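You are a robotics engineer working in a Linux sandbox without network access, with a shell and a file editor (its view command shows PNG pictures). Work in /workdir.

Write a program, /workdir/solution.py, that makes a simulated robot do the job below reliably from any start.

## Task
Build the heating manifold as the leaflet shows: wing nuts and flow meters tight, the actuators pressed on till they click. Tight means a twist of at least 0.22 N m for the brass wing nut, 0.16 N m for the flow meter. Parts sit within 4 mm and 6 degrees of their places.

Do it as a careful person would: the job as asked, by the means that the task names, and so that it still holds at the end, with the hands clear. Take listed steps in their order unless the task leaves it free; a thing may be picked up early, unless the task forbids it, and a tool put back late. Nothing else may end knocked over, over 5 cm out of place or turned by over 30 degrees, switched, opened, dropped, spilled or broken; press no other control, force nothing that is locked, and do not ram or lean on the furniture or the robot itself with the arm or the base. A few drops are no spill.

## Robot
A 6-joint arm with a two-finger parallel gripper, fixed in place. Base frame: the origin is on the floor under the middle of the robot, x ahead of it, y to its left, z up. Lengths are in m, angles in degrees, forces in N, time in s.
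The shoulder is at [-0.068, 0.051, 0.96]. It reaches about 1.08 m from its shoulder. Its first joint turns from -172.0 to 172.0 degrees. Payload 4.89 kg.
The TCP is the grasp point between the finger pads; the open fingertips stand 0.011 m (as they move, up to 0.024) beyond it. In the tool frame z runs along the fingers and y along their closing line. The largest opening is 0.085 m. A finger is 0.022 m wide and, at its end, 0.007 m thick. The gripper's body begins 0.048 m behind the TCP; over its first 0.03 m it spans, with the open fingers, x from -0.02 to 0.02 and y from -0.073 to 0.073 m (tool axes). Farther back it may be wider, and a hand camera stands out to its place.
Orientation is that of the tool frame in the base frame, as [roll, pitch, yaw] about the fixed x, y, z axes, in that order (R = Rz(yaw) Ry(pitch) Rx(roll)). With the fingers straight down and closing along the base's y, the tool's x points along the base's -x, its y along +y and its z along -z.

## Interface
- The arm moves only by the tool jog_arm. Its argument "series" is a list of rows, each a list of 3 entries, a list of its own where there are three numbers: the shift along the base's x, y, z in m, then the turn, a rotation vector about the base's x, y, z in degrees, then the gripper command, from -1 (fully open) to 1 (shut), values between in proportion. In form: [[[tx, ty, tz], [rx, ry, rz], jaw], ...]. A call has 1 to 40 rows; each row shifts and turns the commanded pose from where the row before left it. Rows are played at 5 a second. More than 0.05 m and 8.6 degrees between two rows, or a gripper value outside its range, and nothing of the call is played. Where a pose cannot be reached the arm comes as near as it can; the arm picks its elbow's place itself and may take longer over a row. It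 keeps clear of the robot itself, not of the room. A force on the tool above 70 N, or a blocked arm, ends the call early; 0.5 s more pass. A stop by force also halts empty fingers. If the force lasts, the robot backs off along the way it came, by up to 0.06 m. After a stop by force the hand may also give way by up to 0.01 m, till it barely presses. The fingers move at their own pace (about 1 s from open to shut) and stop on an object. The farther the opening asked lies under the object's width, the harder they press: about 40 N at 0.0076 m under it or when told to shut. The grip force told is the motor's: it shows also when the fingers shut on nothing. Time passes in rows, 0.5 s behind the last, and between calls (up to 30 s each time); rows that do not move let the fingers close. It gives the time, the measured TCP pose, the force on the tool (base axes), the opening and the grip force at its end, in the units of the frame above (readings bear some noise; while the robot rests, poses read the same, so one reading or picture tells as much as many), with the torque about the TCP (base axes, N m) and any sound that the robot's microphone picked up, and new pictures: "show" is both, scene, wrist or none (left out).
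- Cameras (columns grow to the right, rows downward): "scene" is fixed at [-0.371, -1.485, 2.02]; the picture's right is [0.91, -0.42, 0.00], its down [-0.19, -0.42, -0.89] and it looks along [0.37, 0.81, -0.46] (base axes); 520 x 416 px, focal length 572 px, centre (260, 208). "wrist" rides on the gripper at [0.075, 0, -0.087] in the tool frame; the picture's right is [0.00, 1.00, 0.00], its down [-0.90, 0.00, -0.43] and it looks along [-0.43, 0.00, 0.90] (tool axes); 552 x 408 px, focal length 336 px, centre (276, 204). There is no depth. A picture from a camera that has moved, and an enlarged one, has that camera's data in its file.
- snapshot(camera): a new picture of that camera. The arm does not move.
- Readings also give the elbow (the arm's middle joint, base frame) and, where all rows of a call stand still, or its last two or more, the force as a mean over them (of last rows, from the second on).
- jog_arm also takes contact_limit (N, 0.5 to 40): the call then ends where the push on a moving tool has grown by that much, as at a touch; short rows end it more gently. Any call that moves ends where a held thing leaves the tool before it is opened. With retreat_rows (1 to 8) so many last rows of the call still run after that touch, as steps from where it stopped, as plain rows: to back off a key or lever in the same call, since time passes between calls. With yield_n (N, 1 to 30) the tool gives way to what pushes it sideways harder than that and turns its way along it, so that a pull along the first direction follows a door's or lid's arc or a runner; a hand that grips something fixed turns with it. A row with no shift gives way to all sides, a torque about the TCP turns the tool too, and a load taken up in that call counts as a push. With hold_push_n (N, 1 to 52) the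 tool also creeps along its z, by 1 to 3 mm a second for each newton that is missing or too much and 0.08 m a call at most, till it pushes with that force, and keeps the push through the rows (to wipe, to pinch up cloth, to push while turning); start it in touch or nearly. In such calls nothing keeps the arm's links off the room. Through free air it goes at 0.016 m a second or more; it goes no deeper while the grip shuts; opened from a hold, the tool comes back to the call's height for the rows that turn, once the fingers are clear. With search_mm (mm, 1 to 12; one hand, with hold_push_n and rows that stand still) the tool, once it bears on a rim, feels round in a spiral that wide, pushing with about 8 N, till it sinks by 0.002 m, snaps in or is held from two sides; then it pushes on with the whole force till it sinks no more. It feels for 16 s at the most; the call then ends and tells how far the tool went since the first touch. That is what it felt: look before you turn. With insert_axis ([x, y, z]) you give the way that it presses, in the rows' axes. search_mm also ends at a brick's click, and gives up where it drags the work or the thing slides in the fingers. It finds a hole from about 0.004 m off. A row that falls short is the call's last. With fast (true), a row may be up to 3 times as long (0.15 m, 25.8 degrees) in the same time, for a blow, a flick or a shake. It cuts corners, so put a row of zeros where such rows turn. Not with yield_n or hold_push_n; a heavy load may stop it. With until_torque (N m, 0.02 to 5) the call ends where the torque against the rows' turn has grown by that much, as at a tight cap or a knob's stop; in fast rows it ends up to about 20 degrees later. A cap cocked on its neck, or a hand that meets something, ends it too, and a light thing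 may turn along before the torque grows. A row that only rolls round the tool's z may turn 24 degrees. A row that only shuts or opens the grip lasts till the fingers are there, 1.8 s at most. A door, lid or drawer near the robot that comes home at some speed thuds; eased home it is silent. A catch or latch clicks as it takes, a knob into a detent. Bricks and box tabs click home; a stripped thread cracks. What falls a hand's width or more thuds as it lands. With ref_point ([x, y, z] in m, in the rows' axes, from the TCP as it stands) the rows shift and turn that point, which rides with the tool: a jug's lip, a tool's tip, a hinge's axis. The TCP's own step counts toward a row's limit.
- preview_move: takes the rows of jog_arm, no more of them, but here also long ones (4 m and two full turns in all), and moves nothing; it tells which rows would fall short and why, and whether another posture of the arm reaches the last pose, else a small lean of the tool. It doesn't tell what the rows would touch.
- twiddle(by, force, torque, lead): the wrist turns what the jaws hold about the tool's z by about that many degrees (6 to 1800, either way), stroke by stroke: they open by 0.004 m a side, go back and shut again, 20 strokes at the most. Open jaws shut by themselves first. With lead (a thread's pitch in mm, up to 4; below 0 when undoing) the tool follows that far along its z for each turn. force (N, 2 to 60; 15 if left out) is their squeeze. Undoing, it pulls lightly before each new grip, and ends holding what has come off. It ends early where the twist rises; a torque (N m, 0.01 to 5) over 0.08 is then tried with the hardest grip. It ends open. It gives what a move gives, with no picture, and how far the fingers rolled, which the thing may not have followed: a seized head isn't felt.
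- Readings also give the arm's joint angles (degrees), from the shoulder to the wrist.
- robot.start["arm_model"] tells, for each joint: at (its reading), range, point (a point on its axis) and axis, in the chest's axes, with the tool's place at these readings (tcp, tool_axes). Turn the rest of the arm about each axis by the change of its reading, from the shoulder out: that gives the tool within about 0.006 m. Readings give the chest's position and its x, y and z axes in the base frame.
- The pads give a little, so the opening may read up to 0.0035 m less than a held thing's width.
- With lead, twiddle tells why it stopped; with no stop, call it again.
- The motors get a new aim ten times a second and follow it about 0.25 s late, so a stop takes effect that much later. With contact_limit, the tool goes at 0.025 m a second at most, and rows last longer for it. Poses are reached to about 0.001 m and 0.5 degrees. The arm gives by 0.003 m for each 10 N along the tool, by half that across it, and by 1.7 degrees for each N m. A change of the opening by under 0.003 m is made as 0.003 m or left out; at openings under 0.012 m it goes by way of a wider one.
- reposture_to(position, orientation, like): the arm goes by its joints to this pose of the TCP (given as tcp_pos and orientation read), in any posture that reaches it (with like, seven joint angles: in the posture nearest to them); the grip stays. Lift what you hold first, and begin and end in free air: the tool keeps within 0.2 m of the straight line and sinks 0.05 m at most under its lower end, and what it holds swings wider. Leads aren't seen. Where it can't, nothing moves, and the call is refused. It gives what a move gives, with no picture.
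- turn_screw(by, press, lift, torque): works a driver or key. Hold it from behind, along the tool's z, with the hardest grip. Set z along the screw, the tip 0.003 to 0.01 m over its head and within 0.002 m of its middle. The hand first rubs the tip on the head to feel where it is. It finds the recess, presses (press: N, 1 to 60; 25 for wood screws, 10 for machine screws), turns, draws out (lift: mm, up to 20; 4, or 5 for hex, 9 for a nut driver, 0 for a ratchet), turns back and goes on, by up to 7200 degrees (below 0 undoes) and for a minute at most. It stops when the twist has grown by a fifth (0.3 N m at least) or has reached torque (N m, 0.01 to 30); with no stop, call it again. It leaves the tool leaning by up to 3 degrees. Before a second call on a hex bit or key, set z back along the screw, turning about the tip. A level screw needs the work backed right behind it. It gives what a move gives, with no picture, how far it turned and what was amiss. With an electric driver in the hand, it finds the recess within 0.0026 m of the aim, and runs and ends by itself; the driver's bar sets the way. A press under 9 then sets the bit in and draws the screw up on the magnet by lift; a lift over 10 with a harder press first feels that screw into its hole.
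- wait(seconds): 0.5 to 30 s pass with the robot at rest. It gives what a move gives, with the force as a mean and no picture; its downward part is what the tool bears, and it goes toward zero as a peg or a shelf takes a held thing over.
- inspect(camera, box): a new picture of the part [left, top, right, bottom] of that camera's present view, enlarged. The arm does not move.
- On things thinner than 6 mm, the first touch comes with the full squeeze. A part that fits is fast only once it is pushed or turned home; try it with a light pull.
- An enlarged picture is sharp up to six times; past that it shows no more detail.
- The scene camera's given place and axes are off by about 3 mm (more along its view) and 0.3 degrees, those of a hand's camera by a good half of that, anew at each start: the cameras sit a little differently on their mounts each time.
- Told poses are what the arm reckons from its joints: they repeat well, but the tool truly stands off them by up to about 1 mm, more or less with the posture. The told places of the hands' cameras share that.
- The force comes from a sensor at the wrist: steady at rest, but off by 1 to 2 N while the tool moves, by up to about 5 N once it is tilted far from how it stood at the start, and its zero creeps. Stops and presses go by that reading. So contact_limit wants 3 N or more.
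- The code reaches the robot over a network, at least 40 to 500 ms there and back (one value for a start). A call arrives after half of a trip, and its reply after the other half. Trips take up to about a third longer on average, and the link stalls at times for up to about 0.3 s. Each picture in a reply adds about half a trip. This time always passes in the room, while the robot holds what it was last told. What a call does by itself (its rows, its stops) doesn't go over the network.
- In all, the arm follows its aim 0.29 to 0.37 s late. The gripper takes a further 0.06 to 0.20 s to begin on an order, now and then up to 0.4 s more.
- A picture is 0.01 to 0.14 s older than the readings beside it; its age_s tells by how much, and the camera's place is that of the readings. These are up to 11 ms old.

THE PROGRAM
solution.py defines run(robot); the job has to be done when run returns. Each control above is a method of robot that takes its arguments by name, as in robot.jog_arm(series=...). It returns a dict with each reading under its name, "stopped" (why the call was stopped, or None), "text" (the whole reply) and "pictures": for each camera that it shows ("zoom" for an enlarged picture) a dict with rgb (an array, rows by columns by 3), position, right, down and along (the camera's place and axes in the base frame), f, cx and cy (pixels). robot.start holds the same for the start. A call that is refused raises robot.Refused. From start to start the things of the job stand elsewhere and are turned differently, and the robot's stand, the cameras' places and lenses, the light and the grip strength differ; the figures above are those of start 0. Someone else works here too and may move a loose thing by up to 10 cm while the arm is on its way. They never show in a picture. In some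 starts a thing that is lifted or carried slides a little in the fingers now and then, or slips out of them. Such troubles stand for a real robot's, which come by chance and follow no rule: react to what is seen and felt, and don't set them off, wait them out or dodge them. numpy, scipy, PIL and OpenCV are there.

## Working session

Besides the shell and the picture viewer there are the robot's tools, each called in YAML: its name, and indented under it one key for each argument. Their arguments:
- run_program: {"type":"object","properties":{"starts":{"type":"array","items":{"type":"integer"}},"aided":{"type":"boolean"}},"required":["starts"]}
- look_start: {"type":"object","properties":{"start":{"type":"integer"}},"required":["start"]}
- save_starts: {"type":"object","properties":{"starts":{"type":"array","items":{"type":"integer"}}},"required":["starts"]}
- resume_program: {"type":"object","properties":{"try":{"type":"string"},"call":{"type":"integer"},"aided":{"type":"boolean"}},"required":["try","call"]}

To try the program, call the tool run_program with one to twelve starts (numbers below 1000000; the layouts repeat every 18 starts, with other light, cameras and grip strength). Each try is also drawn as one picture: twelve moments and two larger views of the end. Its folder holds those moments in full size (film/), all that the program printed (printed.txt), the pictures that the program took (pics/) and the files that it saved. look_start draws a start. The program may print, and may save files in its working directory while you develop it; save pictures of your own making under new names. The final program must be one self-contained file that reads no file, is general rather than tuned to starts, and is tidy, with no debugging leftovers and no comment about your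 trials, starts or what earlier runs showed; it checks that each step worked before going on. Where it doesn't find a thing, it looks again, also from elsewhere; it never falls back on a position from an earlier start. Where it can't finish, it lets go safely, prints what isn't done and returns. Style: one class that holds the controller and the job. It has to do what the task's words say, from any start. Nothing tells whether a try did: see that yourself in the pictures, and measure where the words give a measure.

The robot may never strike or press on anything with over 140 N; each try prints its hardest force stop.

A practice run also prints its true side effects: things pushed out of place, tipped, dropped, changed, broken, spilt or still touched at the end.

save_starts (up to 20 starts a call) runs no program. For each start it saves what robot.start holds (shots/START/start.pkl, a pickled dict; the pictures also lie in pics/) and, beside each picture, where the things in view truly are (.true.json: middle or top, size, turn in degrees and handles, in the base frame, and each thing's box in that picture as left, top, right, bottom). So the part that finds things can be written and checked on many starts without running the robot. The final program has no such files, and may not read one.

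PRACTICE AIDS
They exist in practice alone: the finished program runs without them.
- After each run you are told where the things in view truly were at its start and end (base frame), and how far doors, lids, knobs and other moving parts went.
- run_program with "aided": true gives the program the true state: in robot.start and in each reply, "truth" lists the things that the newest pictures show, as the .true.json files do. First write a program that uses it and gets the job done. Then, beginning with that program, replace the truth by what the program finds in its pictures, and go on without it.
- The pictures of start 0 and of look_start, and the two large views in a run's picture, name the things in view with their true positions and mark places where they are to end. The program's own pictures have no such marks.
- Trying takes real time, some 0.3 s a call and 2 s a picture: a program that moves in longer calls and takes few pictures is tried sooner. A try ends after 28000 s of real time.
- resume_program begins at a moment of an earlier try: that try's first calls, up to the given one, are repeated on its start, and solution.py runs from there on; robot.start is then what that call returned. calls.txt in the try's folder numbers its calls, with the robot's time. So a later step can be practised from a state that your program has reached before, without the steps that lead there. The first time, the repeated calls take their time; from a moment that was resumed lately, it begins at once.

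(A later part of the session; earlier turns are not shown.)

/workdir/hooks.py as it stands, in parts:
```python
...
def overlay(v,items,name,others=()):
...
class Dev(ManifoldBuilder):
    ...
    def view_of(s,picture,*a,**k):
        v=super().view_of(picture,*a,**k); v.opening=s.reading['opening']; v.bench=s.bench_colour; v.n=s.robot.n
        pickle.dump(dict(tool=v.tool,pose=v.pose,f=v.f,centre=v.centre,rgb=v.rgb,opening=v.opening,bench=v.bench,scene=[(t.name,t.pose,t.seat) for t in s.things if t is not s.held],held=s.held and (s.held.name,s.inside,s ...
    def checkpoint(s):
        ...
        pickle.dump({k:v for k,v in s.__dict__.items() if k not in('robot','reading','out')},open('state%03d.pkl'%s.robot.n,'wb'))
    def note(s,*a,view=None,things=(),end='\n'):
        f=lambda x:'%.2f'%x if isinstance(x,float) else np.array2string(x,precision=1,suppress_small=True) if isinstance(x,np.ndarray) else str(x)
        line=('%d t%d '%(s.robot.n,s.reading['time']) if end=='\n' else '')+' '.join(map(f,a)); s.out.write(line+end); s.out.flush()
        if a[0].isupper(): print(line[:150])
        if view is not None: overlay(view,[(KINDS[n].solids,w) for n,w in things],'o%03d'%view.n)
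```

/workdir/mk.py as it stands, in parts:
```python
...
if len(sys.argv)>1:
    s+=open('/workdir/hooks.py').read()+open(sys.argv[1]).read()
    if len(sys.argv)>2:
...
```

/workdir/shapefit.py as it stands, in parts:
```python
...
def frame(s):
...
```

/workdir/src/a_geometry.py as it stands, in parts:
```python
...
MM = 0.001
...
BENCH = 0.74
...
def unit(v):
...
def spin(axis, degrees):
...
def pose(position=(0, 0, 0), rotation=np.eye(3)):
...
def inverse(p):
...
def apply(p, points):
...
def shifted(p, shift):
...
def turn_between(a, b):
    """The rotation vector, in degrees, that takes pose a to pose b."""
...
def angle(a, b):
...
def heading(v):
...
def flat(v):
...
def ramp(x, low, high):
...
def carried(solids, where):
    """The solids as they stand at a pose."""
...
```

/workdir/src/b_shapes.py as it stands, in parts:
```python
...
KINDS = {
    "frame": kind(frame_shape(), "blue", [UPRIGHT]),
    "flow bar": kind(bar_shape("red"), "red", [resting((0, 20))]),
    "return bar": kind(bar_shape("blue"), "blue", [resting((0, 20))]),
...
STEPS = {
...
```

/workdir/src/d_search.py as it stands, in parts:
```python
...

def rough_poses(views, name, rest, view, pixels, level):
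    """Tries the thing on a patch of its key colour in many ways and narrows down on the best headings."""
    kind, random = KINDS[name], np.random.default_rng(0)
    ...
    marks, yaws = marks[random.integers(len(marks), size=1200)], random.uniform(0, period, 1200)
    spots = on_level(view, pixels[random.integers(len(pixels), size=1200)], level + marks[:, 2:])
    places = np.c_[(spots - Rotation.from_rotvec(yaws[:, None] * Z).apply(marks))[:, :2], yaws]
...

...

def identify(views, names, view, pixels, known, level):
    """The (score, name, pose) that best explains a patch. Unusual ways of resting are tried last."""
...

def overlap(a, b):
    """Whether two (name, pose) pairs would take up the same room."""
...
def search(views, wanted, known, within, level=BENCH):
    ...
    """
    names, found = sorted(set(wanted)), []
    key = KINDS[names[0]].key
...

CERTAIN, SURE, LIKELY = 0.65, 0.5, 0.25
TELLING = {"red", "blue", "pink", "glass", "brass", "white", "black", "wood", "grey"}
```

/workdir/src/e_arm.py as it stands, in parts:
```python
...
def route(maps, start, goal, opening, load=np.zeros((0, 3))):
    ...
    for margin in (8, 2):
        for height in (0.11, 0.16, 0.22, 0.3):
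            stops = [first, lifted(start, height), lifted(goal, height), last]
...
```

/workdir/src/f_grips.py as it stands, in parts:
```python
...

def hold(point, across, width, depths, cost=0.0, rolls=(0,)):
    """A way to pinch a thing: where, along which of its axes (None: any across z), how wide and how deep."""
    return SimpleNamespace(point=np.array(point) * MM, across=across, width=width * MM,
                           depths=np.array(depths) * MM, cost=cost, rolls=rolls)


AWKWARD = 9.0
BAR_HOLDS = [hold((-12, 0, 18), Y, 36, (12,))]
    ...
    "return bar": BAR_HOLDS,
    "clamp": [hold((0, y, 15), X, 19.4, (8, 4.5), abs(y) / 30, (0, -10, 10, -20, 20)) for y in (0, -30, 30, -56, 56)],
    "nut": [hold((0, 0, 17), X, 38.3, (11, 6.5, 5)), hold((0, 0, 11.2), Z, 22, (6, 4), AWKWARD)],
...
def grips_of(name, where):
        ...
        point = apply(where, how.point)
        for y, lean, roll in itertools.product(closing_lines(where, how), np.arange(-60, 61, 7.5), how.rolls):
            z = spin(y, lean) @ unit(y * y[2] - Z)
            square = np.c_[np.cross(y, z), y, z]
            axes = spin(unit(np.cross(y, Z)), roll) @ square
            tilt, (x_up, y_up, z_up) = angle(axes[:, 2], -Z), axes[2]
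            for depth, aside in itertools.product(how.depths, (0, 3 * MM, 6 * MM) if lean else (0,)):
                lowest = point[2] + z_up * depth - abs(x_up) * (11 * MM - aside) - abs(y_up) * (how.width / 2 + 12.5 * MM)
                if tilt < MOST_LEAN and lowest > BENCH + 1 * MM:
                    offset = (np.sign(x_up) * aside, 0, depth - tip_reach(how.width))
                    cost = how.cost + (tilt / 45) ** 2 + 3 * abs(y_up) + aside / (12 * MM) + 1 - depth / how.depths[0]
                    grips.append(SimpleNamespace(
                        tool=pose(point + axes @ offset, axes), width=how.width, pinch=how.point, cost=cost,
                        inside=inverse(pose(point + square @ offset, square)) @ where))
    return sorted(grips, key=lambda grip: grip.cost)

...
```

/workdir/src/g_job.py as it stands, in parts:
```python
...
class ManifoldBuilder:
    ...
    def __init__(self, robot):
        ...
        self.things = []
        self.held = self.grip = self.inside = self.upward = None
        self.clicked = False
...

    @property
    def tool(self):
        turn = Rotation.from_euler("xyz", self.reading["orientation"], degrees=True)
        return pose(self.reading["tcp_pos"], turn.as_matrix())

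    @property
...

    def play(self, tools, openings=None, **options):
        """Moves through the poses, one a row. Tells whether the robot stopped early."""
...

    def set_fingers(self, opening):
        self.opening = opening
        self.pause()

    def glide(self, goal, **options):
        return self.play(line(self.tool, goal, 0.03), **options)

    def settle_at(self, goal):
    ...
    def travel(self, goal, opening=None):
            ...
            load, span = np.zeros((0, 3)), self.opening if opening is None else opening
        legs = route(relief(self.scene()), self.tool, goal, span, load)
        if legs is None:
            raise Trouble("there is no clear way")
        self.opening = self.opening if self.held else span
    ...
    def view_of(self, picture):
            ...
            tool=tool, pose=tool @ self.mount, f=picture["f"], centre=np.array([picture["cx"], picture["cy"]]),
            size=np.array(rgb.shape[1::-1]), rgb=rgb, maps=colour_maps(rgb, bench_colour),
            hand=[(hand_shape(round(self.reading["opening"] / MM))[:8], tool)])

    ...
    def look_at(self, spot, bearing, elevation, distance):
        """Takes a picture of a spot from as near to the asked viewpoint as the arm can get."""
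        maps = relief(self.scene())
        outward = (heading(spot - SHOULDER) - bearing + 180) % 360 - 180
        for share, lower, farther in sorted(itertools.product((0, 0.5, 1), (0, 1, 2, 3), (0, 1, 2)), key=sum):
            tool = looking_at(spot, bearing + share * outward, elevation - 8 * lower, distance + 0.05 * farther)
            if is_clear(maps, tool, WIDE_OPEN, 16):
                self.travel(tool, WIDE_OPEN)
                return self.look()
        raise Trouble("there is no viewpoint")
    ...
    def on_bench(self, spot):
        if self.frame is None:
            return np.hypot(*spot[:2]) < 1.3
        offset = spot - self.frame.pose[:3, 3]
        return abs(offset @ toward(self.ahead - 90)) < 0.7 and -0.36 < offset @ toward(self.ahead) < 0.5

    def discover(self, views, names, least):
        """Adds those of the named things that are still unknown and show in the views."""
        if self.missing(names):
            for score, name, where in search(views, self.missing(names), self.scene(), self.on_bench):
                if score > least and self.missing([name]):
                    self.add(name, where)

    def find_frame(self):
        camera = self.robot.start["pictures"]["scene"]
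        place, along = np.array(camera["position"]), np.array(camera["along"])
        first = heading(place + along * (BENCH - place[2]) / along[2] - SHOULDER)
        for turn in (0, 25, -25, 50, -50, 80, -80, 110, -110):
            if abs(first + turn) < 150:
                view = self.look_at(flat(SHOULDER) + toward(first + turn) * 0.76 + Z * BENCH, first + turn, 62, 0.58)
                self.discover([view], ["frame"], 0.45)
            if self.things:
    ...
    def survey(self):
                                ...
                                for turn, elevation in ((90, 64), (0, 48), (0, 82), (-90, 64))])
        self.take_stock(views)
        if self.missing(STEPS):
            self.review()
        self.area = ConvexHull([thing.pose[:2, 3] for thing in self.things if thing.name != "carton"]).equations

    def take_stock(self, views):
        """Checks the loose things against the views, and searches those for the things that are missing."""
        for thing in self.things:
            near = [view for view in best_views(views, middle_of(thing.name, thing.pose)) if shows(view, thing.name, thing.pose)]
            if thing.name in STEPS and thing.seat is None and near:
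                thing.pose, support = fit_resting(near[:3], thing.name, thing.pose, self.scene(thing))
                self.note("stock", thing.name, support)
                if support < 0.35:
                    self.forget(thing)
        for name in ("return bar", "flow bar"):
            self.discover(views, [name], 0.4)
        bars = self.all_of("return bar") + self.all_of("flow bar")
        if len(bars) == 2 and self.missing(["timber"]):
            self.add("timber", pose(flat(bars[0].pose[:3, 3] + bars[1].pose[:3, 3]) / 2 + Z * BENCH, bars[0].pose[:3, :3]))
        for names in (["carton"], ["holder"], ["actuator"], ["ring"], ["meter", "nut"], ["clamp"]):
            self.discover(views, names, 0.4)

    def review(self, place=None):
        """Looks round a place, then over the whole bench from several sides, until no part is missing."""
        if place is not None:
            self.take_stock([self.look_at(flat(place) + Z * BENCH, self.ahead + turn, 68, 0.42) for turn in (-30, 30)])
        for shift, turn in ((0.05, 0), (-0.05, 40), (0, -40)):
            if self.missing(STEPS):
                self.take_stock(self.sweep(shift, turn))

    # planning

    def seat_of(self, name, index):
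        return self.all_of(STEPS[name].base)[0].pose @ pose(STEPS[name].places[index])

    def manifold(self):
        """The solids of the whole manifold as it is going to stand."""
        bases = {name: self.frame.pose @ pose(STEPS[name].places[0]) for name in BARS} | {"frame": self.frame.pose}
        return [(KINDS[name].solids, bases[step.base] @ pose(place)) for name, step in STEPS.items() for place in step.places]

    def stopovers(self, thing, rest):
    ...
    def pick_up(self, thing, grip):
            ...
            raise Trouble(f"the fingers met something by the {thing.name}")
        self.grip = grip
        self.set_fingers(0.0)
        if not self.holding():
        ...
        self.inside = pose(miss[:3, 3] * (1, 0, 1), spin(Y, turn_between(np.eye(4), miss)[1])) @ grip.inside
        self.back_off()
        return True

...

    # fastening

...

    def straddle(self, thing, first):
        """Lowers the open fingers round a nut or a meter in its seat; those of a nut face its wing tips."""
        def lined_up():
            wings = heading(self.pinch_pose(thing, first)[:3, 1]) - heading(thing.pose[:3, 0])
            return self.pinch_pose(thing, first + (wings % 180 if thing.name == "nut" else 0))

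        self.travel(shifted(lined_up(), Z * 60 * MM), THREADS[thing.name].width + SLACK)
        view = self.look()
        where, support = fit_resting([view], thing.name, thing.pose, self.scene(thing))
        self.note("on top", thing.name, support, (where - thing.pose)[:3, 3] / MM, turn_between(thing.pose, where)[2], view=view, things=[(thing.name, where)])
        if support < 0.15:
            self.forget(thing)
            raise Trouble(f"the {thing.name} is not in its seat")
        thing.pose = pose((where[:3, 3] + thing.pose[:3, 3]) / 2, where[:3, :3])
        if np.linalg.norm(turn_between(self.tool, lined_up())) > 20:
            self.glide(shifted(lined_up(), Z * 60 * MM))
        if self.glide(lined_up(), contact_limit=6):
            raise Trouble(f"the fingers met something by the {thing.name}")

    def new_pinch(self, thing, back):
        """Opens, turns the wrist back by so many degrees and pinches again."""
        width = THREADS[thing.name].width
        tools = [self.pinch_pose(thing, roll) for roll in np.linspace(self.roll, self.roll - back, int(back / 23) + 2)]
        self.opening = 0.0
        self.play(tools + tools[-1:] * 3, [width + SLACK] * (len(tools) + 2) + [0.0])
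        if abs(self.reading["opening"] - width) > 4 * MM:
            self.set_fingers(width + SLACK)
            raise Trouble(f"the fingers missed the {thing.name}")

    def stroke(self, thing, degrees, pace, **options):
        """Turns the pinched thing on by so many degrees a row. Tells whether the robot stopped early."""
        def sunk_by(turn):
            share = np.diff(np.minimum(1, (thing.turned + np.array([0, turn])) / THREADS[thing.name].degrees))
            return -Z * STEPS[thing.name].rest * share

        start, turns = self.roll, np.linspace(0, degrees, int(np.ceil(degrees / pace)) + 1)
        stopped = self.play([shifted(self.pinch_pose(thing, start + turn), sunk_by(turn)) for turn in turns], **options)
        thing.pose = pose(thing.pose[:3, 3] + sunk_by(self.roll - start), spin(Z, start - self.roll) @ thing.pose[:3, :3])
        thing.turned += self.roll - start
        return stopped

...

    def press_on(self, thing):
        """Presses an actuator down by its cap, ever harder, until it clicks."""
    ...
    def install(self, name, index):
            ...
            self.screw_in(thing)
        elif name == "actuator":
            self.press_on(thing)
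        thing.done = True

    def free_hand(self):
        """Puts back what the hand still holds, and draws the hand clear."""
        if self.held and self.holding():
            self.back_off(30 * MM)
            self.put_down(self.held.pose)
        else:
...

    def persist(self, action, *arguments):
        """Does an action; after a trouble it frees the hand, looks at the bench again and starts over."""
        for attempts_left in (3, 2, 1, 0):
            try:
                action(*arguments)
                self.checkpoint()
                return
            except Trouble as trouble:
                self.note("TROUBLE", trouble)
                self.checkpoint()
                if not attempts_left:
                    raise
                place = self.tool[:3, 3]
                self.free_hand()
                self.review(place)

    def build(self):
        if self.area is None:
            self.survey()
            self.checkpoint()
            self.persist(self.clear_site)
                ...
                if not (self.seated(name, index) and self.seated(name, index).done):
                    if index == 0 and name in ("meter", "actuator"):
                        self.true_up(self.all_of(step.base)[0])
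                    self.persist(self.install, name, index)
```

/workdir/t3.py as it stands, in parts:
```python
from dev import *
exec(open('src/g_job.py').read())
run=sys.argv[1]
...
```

View /workdir/pics/a.png

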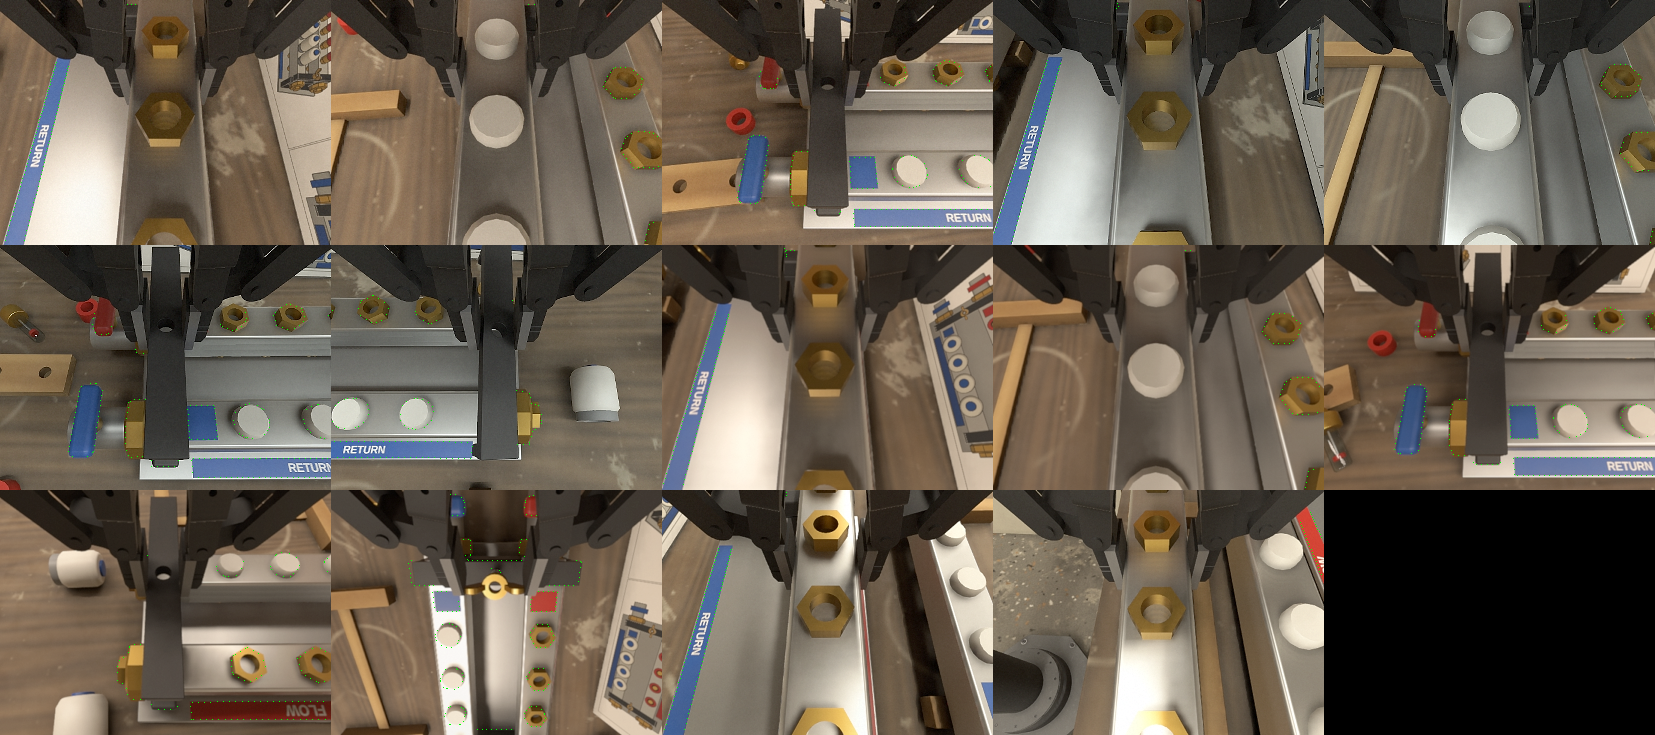

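```bash
cd /workdir && export OMP_NUM_THREADS=1 OPENBLAS_NUM_THREADS=1 && python3 - <<'E'
def sub(p,pairs):
    s=open(p).read()
    for a,b in pairs:
        assert s.count(a)==1,(p,a,s.count(a))
        s=s.replace(a,b)
    open(p,'w').write(s)
def cut(p,a,b,new):
    s=open(p).read(); i=s.index(a); j=s.index(b,i) if b else len(s); open(p,'w').write(s[:i]+new+s[j:])

# ---- search
cut('src/d_search.py','def identify(','def overlap(','''def identify(views, names, patch, pixels, known, level):
    """The (score, name, pose) that best explains a patch in the first view. Unusual ways of resting are tried last."""
    best = (0,)
    for rest in range(3):
        for name in (name for name in names if rest < len(KINDS[name].rests)):
            for match, where in rough_poses(views, name, rest, pixels, level):
                where, support = fit_resting(views, name, where, known)
                if silhouette(views[0], [(KINDS[name].solids, where)], 1)[patch].any():
                    score = np.sqrt(support * match) * (0.9 if rest else 1)
                    best = max(best, (score, name, where), key=lambda option: option[0])
        if best[0] > CERTAIN or best[0] < 0.1:
            break
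    return best


''')
cut('src/d_search.py','    names, found = sorted(set(wanted)), []','CERTAIN, SURE','''    def mask_out(scene):
        for view in views:
            view.free[silhouette(view, scene, 2)] = 0

    names, found = sorted(set(wanted)), []
    key = KINDS[names[0]].key
    for view in views:
        view.free = np.pad(~silhouette(view, view.hand, 2)[1:-1, 1:-1], 1).astype(np.float32)
    mask_out(known)
    for view in views:
        strong = cv2.medianBlur(view.maps[key] * view.free, 3) > 0.4
        tried = np.zeros_like(strong)
        while sorted(name for score, name, _ in found if score > CERTAIN) != sorted(wanted):
            tried |= silhouette(view, [(KINDS[n].solids, where) for score, n, where in found if score > SURE], 3)
            count, labels, stats, _ = cv2.connectedComponentsWithStats((strong & ~tried).astype(np.uint8))
            largest = 1 + np.argmax(stats[1:, cv2.CC_STAT_AREA]) if count > 1 else 0
            if not largest or stats[largest, cv2.CC_STAT_AREA] < (25 if key in ("brass", "red") else 90):
                break
            patch = labels == largest
            pixels = cv2.findContours(patch.astype(np.uint8), cv2.RETR_EXTERNAL, cv2.CHAIN_APPROX_NONE)[0][0][:, 0] + 0.5
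            spot = on_level(view, pixels.mean(0), level)[0]
            near = [view, *(v for v in best_views(views, spot) if v is not view)][:4]
            best = identify(near, names, patch, pixels, known, level) if within(spot) else (0,)
            rivals = [other for other in found if best[0] > LIKELY and overlap(best[1:], other[1:])]
            if best[0] > LIKELY and within(best[2][:3, 3]) and all(other[0] < best[0] for other in rivals):
                found = [best, *(other for other in found if not any(other is rival for rival in rivals))]
                if best[0] > CERTAIN:
                    known = [*known, (KINDS[best[1]].solids, best[2])]
                    mask_out(known[-1:])
                if best[0] > SURE:
                    continue
            tried |= patch
    return sorted(found, key=lambda option: -option[0])


''')
sub('src/d_search.py',[('def rough_poses(views, name, rest, view, pixels, level):\n    """Tries the thing on a patch of its key colour in many ways and narrows down on the best headings."""',
 'def rough_poses(views, name, rest, pixels, level):\n    """Tries the thing in many ways on a patch of its key colour in the first view, and narrows down on the best."""'),
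 ('spots = on_level(view, pixels[','spots = on_level(views[0], pixels[')])

# ---- grips
cut('src/f_grips.py','def hold(','AWKWARD = ','''def hold(point, across, width, depths, cost=0.0):
    """A way to pinch a thing: where, along which of its axes (None: any across z), how wide and how deep."""
    return SimpleNamespace(point=np.array(point) * MM, across=across, width=width * MM, depths=np.array(depths) * MM, cost=cost)


''')
sub('src/f_grips.py',[('''    "clamp": [hold((0, y, 15), X, 19.4, (8, 4.5), abs(y) / 30, (0, -10, 10, -20, 20)) for y in (0, -30, 30, -56, 56)],''',
'''    "clamp": [hold((0, y, 15), spin(Y, roll) @ X, 19.4 + abs(roll) / 9, (8, 4.5), abs(y) / 30 + AWKWARD * (roll != 0))
              for y in (0, -30, 30, -56, 56) for roll in (0, -20, 20)],'''),
('''        for y, lean, roll in itertools.product(closing_lines(where, how), np.arange(-60, 61, 7.5), how.rolls):
            z = spin(y, lean) @ unit(y * y[2] - Z)
            square = np.c_[np.cross(y, z), y, z]
            axes = spin(unit(np.cross(y, Z)), roll) @ square
            tilt, (x_up, y_up, z_up) = angle(axes[:, 2], -Z), axes[2]
''','''        for y, lean in itertools.product(closing_lines(where, how), np.arange(-60, 61, 7.5)):
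            z = spin(y, lean) @ unit(y * y[2] - Z)
            axes = np.c_[np.cross(y, z), y, z]
            tilt, (x_up, y_up, z_up) = angle(z, -Z), axes[2]
'''),
('''                    offset = (np.sign(x_up) * aside, 0, depth - tip_reach(how.width))
''','''                    tool = pose(point + axes @ (np.sign(x_up) * aside, 0, depth - tip_reach(how.width)), axes)
'''),
('''                    grips.append(SimpleNamespace(
                        tool=pose(point + axes @ offset, axes), width=how.width, pinch=how.point, cost=cost,
                        inside=inverse(pose(point + square @ offset, square)) @ where))
''','''                    grips.append(SimpleNamespace(tool=tool, inside=inverse(tool) @ where, width=how.width, pinch=how.point, cost=cost))
''')])
sub('src/e_arm.py',[('for height in (0.11, 0.16, 0.22, 0.3):','for height in (0.07, 0.11, 0.16, 0.22, 0.3):')])

# ---- job
J='src/g_job.py'
sub(J,[('self.held = self.grip = self.inside = self.upward = None','self.held = self.grip = self.inside = self.sighted = self.downward = None'),
('''    def play(self''','''    @property
    def force(self):
        return np.array(self.reading["contact_force"])

    def play(self'''),
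('''    def set_fingers(self, opening):
        self.opening = opening
        self.pause()
''','''    def set_fingers(self, opening):
        self.opening = opening
        self.pause()

    def nudge(self, shift, **options):
        return self.play([shifted(self.tool, shift)], **options)
'''),
('''        legs = route(relief(self.scene()), self.tool, goal, span, load)
        if legs is None:
''','''        maps = relief(self.scene())
        legs = route(maps, self.tool, goal, span, load)
        if legs is None and self.tool[2, 3] < BENCH + 0.2:
            self.back_off()
            legs = route(maps, self.tool, goal, span, load)
        if legs is None:
'''),
('''        return SimpleNamespace(
            tool=tool,''','''        hand = [(hand_shape(round(self.reading["opening"] / MM))[:8], tool)]
        return SimpleNamespace(
            tool=tool,'''),
('''maps=colour_maps(rgb, bench_colour),
            hand=[(hand_shape(round(self.reading["opening"] / MM))[:8], tool)])''','''maps=colour_maps(rgb, bench_colour), hand=hand)'''),
('''        if self.frame is None:
            return np.hypot(*spot[:2]) < 1.3
''','''        if self.frame is None:
            return np.hypot(*spot[:2]) < 1.3
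'''),
])
cut(J,'    def discover(','    def find_frame(','''    def discover(self, views, names, least):
        """Adds those of the named things that are still unknown and show clearly. Gives the places of doubtful ones."""
        def within(spot):
            return self.on_bench(spot) and (names[0] not in STEPS or np.linalg.norm(flat(spot - SHOULDER)) < 1.15)

        doubtful = []
        for score, name, where in search(views, self.missing(names), self.scene(), within) if self.missing(names) else ():
            self.note("found", name, score, middle_of(name, where)[:2] / MM)
            if score > least and self.missing([name]):
                self.add(name, where)
            elif self.missing([name]):
                doubtful.append(middle_of(name, where))
        return doubtful

''')
cut(J,'        self.take_stock(views)\n','    # planning','''        self.take_stock(views)
        self.review()
        self.area = ConvexHull([thing.pose[:2, 3] for thing in self.things if thing.name != "carton"]).equations

    def close_views(self, place):
        return [self.look_at(flat(place) + Z * BENCH, self.ahead + turn, 68, 0.4) for turn in (-30, 30)]

    def take_stock(self, views, least=0.55):
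        """Checks the loose things against the views and searches those for missing ones; doubtful finds get a closer look."""
        for thing in self.things:
            near = [view for view in best_views(views, middle_of(thing.name, thing.pose)) if shows(view, thing.name, thing.pose)]
            if thing.name in STEPS and thing.seat is None and near:
                thing.pose, support = fit_resting(near[:3], thing.name, thing.pose, self.scene(thing))
                self.note("stock", thing.name, support, end=" | ")
                if support < 0.33:
                    self.forget(thing)
        for name in BARS[::-1]:
            self.discover(views, [name], 0.4)
        bars = [bar for name in BARS for bar in self.all_of(name) if bar.seat is None]
        if len(bars) == 2 and self.missing(["timber"]):
            self.add("timber", pose(flat(bars[0].pose[:3, 3] + bars[1].pose[:3, 3]) / 2 + Z * BENCH, bars[0].pose[:3, :3]))
        for name in ("carton", "holder"):
            self.discover(views, [name], 0.4)
        for names in (["actuator"], ["ring"], ["meter", "nut"], ["clamp"]):
            for place in self.discover(views, names, least)[:4]:
                if self.missing(names):
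                    self.discover(self.close_views(place), names, least - 0.05)

    def review(self, place=None):
        """Looks round a place, then over the whole bench from several sides, until no part is missing."""
        if place is not None:
            self.take_stock(self.close_views(place))
        for shift, turn, least in ((0.05, 0, 0.55), (-0.05, 40, 0.5), (0, -40, 0.42)):
            if self.missing(STEPS):
                self.take_stock(self.sweep(shift, turn), least)

    def assembly(self):
        return [thing for thing in self.things if thing is self.frame or thing.seat is not None]

    def move_assembly(self, change):
        for thing in self.assembly():
            thing.pose = change @ thing.pose

    def fit_assembly(self, view, parts, spot, reaches=(4, 2, 1, 0.5)):
        """Moves the manifold to where the view shows these parts of it, above all near a spot. Gives the support."""
        origin = pose(spot)
        solids = [s for part in parts for s in carried(KINDS[part.name].solids, inverse(origin) @ part.pose)]
        others = self.scene(*parts) + ([(KINDS[self.held.name].solids, view.tool @ self.inside)] if self.held else [])
        where, support = fit([view], solids, origin, (3 * X, 3 * Y, Z), (Z,), others, reaches)
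        sight, shift = unit(spot - view.pose[:3, 3]), flat(where[:3, 3] - spot)
        self.note("base", support, shift / MM, turn_between(origin, where)[2], view=view, solids=[(solids, where)])
        if support > 0.2:
            self.move_assembly(pose(spot + shift - flat(sight) * (sight @ shift), where[:3, :3]) @ inverse(origin))
        return support

    def find_manifold(self):
        """Looks at the manifold from above, and searches for it if it has been moved."""
        view = self.look_at(self.spot(0, 0), self.ahead, 75, 0.45)
        if self.fit_assembly(view, self.assembly(), self.spot(0, 0), (8, 6, 4, 2, 1, 0.5)) > 0.4:
            return
        for _, _, where in search([view], ["frame"], self.scene(*self.assembly()), self.on_bench)[:3]:
            self.move_assembly(where @ inverse(self.frame.pose))
            if self.fit_assembly(view, self.assembly(), self.spot(0, 0), (8, 6, 4, 2, 1, 0.5)) > 0.4:
                return

''')
cut(J,'        self.grip = grip\n        self.set_fingers(0.0)','    # fastening','''        self.grip, self.opening = grip, 0.0
        view = self.look()
        if not self.holding():
            self.set_fingers(grip.width + SLACK)
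            raise Trouble(f"the fingers missed the {thing.name}")
        miss = inverse(self.tool) @ tool
        self.held, self.downward = thing, -self.tool[2, :3]
        self.inside = self.sighted = pose(miss[:3, 3] * (1, 0, 1), spin(Y, turn_between(np.eye(4), miss)[1])) @ grip.inside
        self.fit_held(view, lifted=False)
        self.back_off()
        return True

    def fit_held(self, view, lifted=True):
        """Corrects the held thing's pose in the hand.

        One picture tells distance badly, so a lifted thing is compared with how it looked when it was taken.
        """
        pinch, solids, axes = self.grip.pinch, KINDS[self.held.name].solids, view.tool[:3, :3].T
        downs = np.array([self.downward, -view.tool[2, :3]])
        starts = [shifted(self.sighted, down * slide) for down in downs for slide in (4 * MM, 8 * MM, 13 * MM) if lifted]
        fits = [fit([view], solids, view.tool @ start, axes * [[4], [1], [4]], axes * [[0.5], [6], [0.5]],
                    self.scene(), (4, 3, 2, 1, 0.5), pinch) for start in [self.sighted, *starts]]
        where, support = max(fits, key=lambda found: found[1] + 0.04 * (found is fits[0]))
        where = inverse(view.tool) @ where
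        shift, turn = apply(where, pinch) - apply(self.sighted, pinch), turn_between(self.sighted, where)[1]
        self.note("inhand" if lifted else "taken", self.held.name, support, shift / MM, turn, view=view, things=[(self.held.name, view.tool @ where)])
        if support < 0.15:
            return
        sight = unit(apply(where, pinch) - self.mount[:3, 3])
        slid = lifted and np.linalg.norm(shift - 0.4 * sight * (sight @ shift)) > 1.2 * MM
        leeway = 0.7 ** 2 * np.eye(3) + 4 ** 2 * downs.T @ downs * slid
        blur = 0.3 ** 2 * np.eye(3) + (1.0 if lifted else 2.5) ** 2 * np.outer(sight, sight)
        centre = apply(self.inside, pinch)
        change = pose(centre + leeway @ np.linalg.solve(leeway + blur, shift), spin(Y, turn * lifted * ramp(abs(turn), 2, 6))) @ pose(-centre)
        self.inside, self.sighted = change @ self.inside, change @ self.sighted if lifted else where

    def height_over(self, goal):
        """How high the held thing is over a pose. It must still be in the hand."""
        if not self.holding():
            raise Trouble(f"the {self.held.name} has left the hand")
        return (self.tool @ self.inside)[2, 3] - goal[2, 3]

    def hover(self, goal, height):
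        """Brings the held thing so high over a goal and sees how it lies in the hand. Gives the view."""
        self.travel(shifted(goal, Z * height) @ inverse(self.inside))
        view = self.look()
        self.height_over(goal)
        self.fit_held(view)
        return view

    def lower(self, goal, rim):
        """Lines the held thing up just over the rim and lets it down till it touches. Gives its height over the goal."""
        self.settle_at(shifted(goal, Z * (rim + 5 * MM)) @ inverse(self.inside))
        self.glide(shifted(goal, -Z * 6 * MM) @ inverse(self.inside), contact_limit=8 if self.held.name in BARS else 4)
        return self.height_over(goal)

    def let_go(self, where):
        self.set_fingers(self.grip.width + SLACK)
        self.held.pose, self.held = where, None
        self.back_off(60 * MM)

    def put_down(self, goal):
        self.hover(goal, 25 * MM)
        height = self.lower(goal, 0)
        self.note("put", self.held.name, height / MM)
        if height > 8 * MM:
            raise Trouble(f"the {self.held.name} did not come down where it should")
        self.let_go(goal)

    def is_caught(self):
        """Whether the held part is stopped on every side."""
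        for way in (X, -X, Y, -Y):
            before = self.force
            if not self.nudge(way * 2.5 * MM, contact_limit=3):
                resistance = (before - self.force) @ way
                self.nudge(-way * 2.5 * MM)
                if resistance < 2.5:
                    return False
        return True

    def is_in(self, goal):
        """Whether the held part has entered its seat. A thread goes in too little for the height alone to tell."""
        height = self.height_over(goal)
        self.note("height", self.held.name, height / MM)
        return -5 * MM < height < 5 * MM and self.is_caught() if self.held.name in THREADS else -5 * MM < height < 3.2 * MM

    def insert(self, goal, index):
        """Sets the held part into its seat, feeling for the way in where it doesn't drop in by itself."""
        thing, step = self.held, STEPS[self.held.name]
        base = self.all_of(step.base)[0]
        place, rim = inverse(base.pose) @ goal, step.rim - step.rest
        self.clicked = False
        for attempt in range(4):
            view = self.hover(base.pose @ place, rim + (80 if thing.name in BARS else 24) * MM)
            parts = self.assembly() if base is self.frame else [base]
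            if self.fit_assembly(view, parts, (base.pose @ place)[:3, 3]) < 0.2 and attempt == 0:
                self.find_manifold()
                continue
            goal = base.pose @ place
            self.lower(goal, rim)
            if step.rest:
                self.pause(3, hold_push_n=8, insert_axis=[0, 0, -1])
            entered = self.is_in(goal)
            if not entered and attempt:
                self.pause(3, hold_push_n=10, search_mm=4, insert_axis=[0, 0, -1])
                self.note("SEARCH", (inverse(goal) @ self.tool @ self.inside)[:3, 3] / MM, self.reading["stopped"])
                entered = self.is_in(goal)
            if entered:
                thing.seat = index
                self.let_go(goal)
                return
            self.note("AGAIN", thing.name)
            self.glide(shifted(self.tool, Z * (rim + 20 * MM - self.height_over(goal))))
        raise Trouble(f"the {thing.name} did not go into its seat")

    def true_up(self, bar):
        """Measures, from just over it, where a bar has come to lie in its slots."""
        view = self.look()
        x, y, _ = bar.pose[:3, :3].T
        where, support = fit([view], KINDS[bar.name].solids, bar.pose, (3 * x, 0.5 * y), (0.2 * Z,), self.scene(bar), (4, 2, 1, 0.5))
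        self.note("true_up", bar.name, support, (inverse(bar.pose) @ where)[:3, 3] / MM, view=view, things=[(bar.name, where)])
        if support > 0.3:
            bar.pose = where

''')
cut(J,'    def straddle(','    def press_on(','''    def straddle(self, thing, first):
        """Lowers the open fingers round a nut or a meter in its seat; those of a nut face its wing tips."""
        def lined_up():
            wings = heading(self.pinch_pose(thing, first)[:3, 1]) - heading(thing.pose[:3, 0])
            return self.pinch_pose(thing, first + (wings % 180 if thing.name == "nut" else 0))

        self.travel(shifted(lined_up(), Z * 60 * MM), THREADS[thing.name].width + SLACK)
        view = self.look()
        base = self.all_of(STEPS[thing.name].base)[0]
        self.fit_assembly(view, [part for part in self.assembly() if part is not thing] if base is self.frame else [base], thing.pose[:3, 3])
        fits = [fit_resting([view], thing.name, start, self.scene(thing), (3, 2, 1, 0.5))
                for start in turned(thing.pose, 20)[:9 if thing.name == "nut" else 1]]
        where, support = max(fits, key=lambda found: found[1])
        self.note("on top", thing.name, support, (where - thing.pose)[:3, 3] / MM, turn_between(thing.pose, where)[2], view=view, things=[(thing.name, where)])
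        if support < 0.15:
            self.forget(thing)
            raise Trouble(f"the {thing.name} is not in its seat")
        thing.pose = pose((where[:3, 3] + thing.pose[:3, 3]) / 2, where[:3, :3])
        if np.linalg.norm(turn_between(self.tool, lined_up())) > 20:
            self.glide(shifted(lined_up(), Z * 60 * MM))
        if self.glide(lined_up(), contact_limit=6):
            raise Trouble(f"the fingers met something by the {thing.name}")

    def twirl(self, degrees, pace, sink=0.0):
        """Poses that first give way to the sideways force, then turn the hand clockwise by so many degrees a row."""
        start = shifted(self.tool, flat(self.force) * 0.1 * MM * (np.linalg.norm(flat(self.force)) > 2))
        return [pose(start[:3, 3] - Z * sink * share, spin(Z, -degrees * share) @ start[:3, :3])
                for share in np.linspace(0, 1, int(np.ceil(abs(degrees) / pace)) + 1)]

    def new_pinch(self, thing, back):
        """Opens, turns the wrist back by so many degrees and pinches again."""
        width, tools = THREADS[thing.name].width, self.twirl(-back, 23)
        self.opening = 0.0
        self.play(tools + tools[-1:] * 3, [width + SLACK] * (len(tools) + 2) + [0.0])
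        self.note("p%.1f/%.0f" % (self.reading["opening"] / MM, np.linalg.norm(flat(self.force))), end=" ")
        if abs(self.reading["opening"] - width) > 2.5 * MM:
            self.set_fingers(width + SLACK)
            raise Trouble(f"the fingers missed the {thing.name}")

    def stroke(self, thing, degrees, pace, **options):
        """Turns the pinched thing on, following its thread. Tells whether the robot stopped early."""
        def sink(turn):
            return STEPS[thing.name].rest * np.ptp(np.minimum(1, (thing.turned + np.array([0, turn])) / THREADS[thing.name].degrees))

        start = self.roll
        stopped = self.play(self.twirl(degrees, pace, sink(degrees)), **options)
        thing.pose = pose(thing.pose[:3, 3] - Z * sink(self.roll - start), spin(Z, start - self.roll) @ thing.pose[:3, :3])
        thing.turned += self.roll - start
        return stopped

    def screw_in(self, thing):
        """Runs a nut or a meter down in long strokes, then tightens it in short ones until the wrist feels its twist."""
        thread = THREADS[thing.name]
        lowest = shifted(self.pinch_pose(thing, 0), -Z * STEPS[thing.name].rest)[:3, 3]
        first, last = roll_window(relief(self.scene(thing)), lowest, thread.width + SLACK)
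        stride = 180 if thing.name == "nut" else last - first
        self.note("window", first, last)
        self.straddle(thing, first)
        zero, snug_at, felt = self.reading["torque"][2], None, 0
        self.new_pinch(thing, 0)
        while felt < 2:
            if thing.turned > 2 * thread.degrees:
                raise Trouble(f"the {thing.name} does not get tight")
            if self.roll > (first + stride if snug_at is None else last) - 5:
                self.new_pinch(thing, stride)
            if snug_at is None:
                degrees = max(first + stride - self.roll, 5)
                far = thing.turned + degrees < thread.degrees - 240
                if self.stroke(thing, degrees, 23 if far else 11, until_torque=0.1):
                    snug_at = thing.turned
                    self.note("snug", round(snug_at), self.reading["stopped"][17:40], end=" | ")
                self.note("s%.0f" % np.linalg.norm(flat(self.force)), end=" ")
            else:
                self.stroke(thing, 4, 2)
                twist = self.reading["torque"][2] - zero
                self.note("t", twist, end=" ")
                felt += twist > thread.twist
                if twist < 0.08 and thing.turned > snug_at + 20:
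                    snug_at = None
        self.note("tight", round(thing.turned), (self.tool[:3, 3] - lowest) / MM)
        self.set_fingers(thread.width + SLACK)
        self.back_off(70 * MM)

''')
sub(J,[('''        elif name == "actuator":
            self.press_on(thing)
''','''        elif name == "actuator":
            self.press_on(thing)
        elif name in BARS:
            self.true_up(thing)
'''),('''            self.back_off(30 * MM)
            self.put_down''','''            self.back_off()
            self.put_down'''),
('''                    if index == 0 and name in ("meter", "actuator"):
                        self.true_up(self.all_of(step.base)[0])
''','')])
cut(J,'    def persist(','    def build(','''    def persist(self, action, *arguments):
        """Does an action; after a trouble it frees the hand, looks at the bench again and starts over."""
        place = None
        for attempts_left in range(4, -1, -1):
            try:
                if place is not None:
                    self.free_hand()
                    self.find_manifold()
                    self.review(place)
                action(*arguments)
                self.checkpoint()
                return
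            except Trouble as trouble:
                self.note("TROUBLE", trouble)
                self.checkpoint()
                if not attempts_left:
                    raise
                place = self.tool[:3, 3]

''')
sub('hooks.py',[("def note(s,*a,view=None,things=(),end='\\n'):","def note(s,*a,view=None,things=(),solids=None,end='\\n'):"),
("overlay(view,[(KINDS[n].solids,w) for n,w in things],'o%03d'%view.n)","overlay(view,solids or [(KINDS[n].solids,w) for n,w in things],('b%03d' if solids else 'o%03d')%view.n)"),
("(s.held.name,s.inside,s.grip,s.upward)","(s.held.name,s.inside,s.grip,s.downward,s.sighted)")])
E
cat > body.py <<'E'
def run(robot):
    b=Dev(robot)
    try: b.build(); print('DONE')
    except Exception as e:
        import traceback; b.out.write(traceback.format_exc()); b.out.flush(); print('EXC',repr(e)[:150])
E
python3 mk.py body.py; sed -i '/^import dev/,/^dev.rough_poses=rp/d' t3.py; timeout 300 python3 t3.py 019_start0 | head -4; timeout 100 python3 tplan2.py 1
```

```text
0.87 [0.6435 0.2464 0.74  ] 0
0.77 [0.5924 0.3408 0.74  ] 0
0.51 [0.6082 1.166  0.74  ] 0
0.5 [0.9586 0.0976 0.74  ] 0
1 13s c:0 c:M0/21[21],0 n:29 n:M89/0,45 m:52 m:52 m:37 m:M98/22,52 r:0 r:0 r:0 r:7 a:45 a:45 a:29 a:38
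```

```bash
cd /workdir && ls && wc -l src/*.py solution.py && cat mk.py body.py hooks.py
```

```text
base.py
body.py
body2.py
cams.pkl
cams1.pkl
col.py
dev.py
hooks.py
lg.py
meas.py
mk.py
mm.py
mont.py
pics
runs
sf1.py
sf2.py
sf3.py
shapefit.py
shots
solution.py
src
sst.py
start0
t1.py
t2.py
t3.py
tbase.py
tdet.py
tdet2.py
tih.py
tplan.py
tplan2.py
   135 src/a_geometry.py
   152 src/b_shapes.py
   155 src/c_vision.py
   191 src/d_search.py
   169 src/e_arm.py
   126 src/f_grips.py
   669 src/g_job.py
  1641 solution.py
  3238 total
# mk.py [body.py] -> solution.py ; body files add dev hooks and define run()
import sys,glob
s=''.join(open(f).read() for f in sorted(glob.glob('/workdir/src/[a-y]_*.py')))
if len(sys.argv)>1:
    s+=open('/workdir/hooks.py').read()+open(sys.argv[1]).read()
    if len(sys.argv)>2:
        import base64; s+='\nSTATE=%r\n'%base64.b64encode(open(sys.argv[2],'rb').read())
else: s+=open('/workdir/src/z_run.py').read()
open('/workdir/solution.py','w').write(s); compile(s,'solution.py','exec')
def run(robot):
    b=Dev(robot)
    try: b.build(); print('DONE')
    except Exception as e:
        import traceback; b.out.write(traceback.format_exc()); b.out.flush(); print('EXC',repr(e)[:150])

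import pickle,base64,time
np.set_printoptions(precision=2,suppress=True,linewidth=170)
class Spy:
    def __init__(s,r): s.r=r; s.n=0; s.start=r.start; s.Refused=r.Refused; s.log=open('log.txt','w')
    def __getattr__(s,k):
        f=getattr(s.r,k)
        def g(**a):
            s.n+=1; out=f(**a)
            rows=a.get('series'); b={k:v for k,v in a.items() if k!='series'}
            if rows: b['rows']=len(rows); b['d']=np.sum([r[0] for r in rows],0)*1e3; b['r']=np.sum([r[1] for r in rows],0); b['jaw']=round(rows[-1][2],2)
            s.log.write(f"{s.n} {k} {b}\n    -> "+' | '.join(l for l in out['text'].split('\n') if not l.startswith(('chest','elbow')))+'\n'); s.log.flush()
            return out
        return g
def dump_view(v,name):
    cv2.imwrite(name+'.png',v.rgb[:,:,::-1])
    pickle.dump(dict(tool=v.tool,pose=v.pose,f=v.f,centre=v.centre,rgb=v.rgb,opening=v.opening,bench=v.bench),open(name+'.pkl','wb'))
def overlay(v,items,name,others=()):
    im=(255*(v.rgb[:,:,::-1]/255.)**.8).astype(np.uint8)
    for solids,where in items:
        if any(s.colour in v.maps for s in solids):
            for p in outline(v,solids,where,others,count=700)[1]: im[min(int(p[1]),im.shape[0]-1),min(int(p[0]),im.shape[1]-1)]=(0,255,0)
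    cv2.imwrite(name+'.png',im[::-1,::-1])
class Dev(ManifoldBuilder):
    def __init__(s,robot):
        super().__init__(Spy(robot)); s.out=open('notes.txt','w')
        if 'STATE' in globals():
            s.__dict__.update(pickle.loads(base64.b64decode(STATE))); s.reading=robot.start; s.robot.n=s.calls
    def view_of(s,picture,*a,**k):
        v=super().view_of(picture,*a,**k); v.opening=s.reading['opening']; v.bench=s.bench_colour; v.n=s.robot.n
        pickle.dump(dict(tool=v.tool,pose=v.pose,f=v.f,centre=v.centre,rgb=v.rgb,opening=v.opening,bench=v.bench,scene=[(t.name,t.pose,t.seat) for t in s.things if t is not s.held],held=s.held and (s.held.name,s.inside,s.grip,s.downward,s.sighted)),open('v%03d.pkl'%s.robot.n,'wb')); return v
    def checkpoint(s):
        s.calls=s.robot.n
        pickle.dump({k:v for k,v in s.__dict__.items() if k not in('robot','reading','out')},open('state%03d.pkl'%s.robot.n,'wb'))
    def note(s,*a,view=None,things=(),solids=None,end='\n'):
        f=lambda x:'%.2f'%x if isinstance(x,float) else np.array2string(x,precision=1,suppress_small=True) if isinstance(x,np.ndarray) else str(x)
        line=('%d t%d '%(s.robot.n,s.reading['time']) if end=='\n' else '')+' '.join(map(f,a)); s.out.write(line+end); s.out.flush()
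        if a[0].isupper(): print(line[:150])
        if view is not None: overlay(view,solids or [(KINDS[n].solids,w) for n,w in things],('b%03d' if solids else 'o%03d')%view.n)
```

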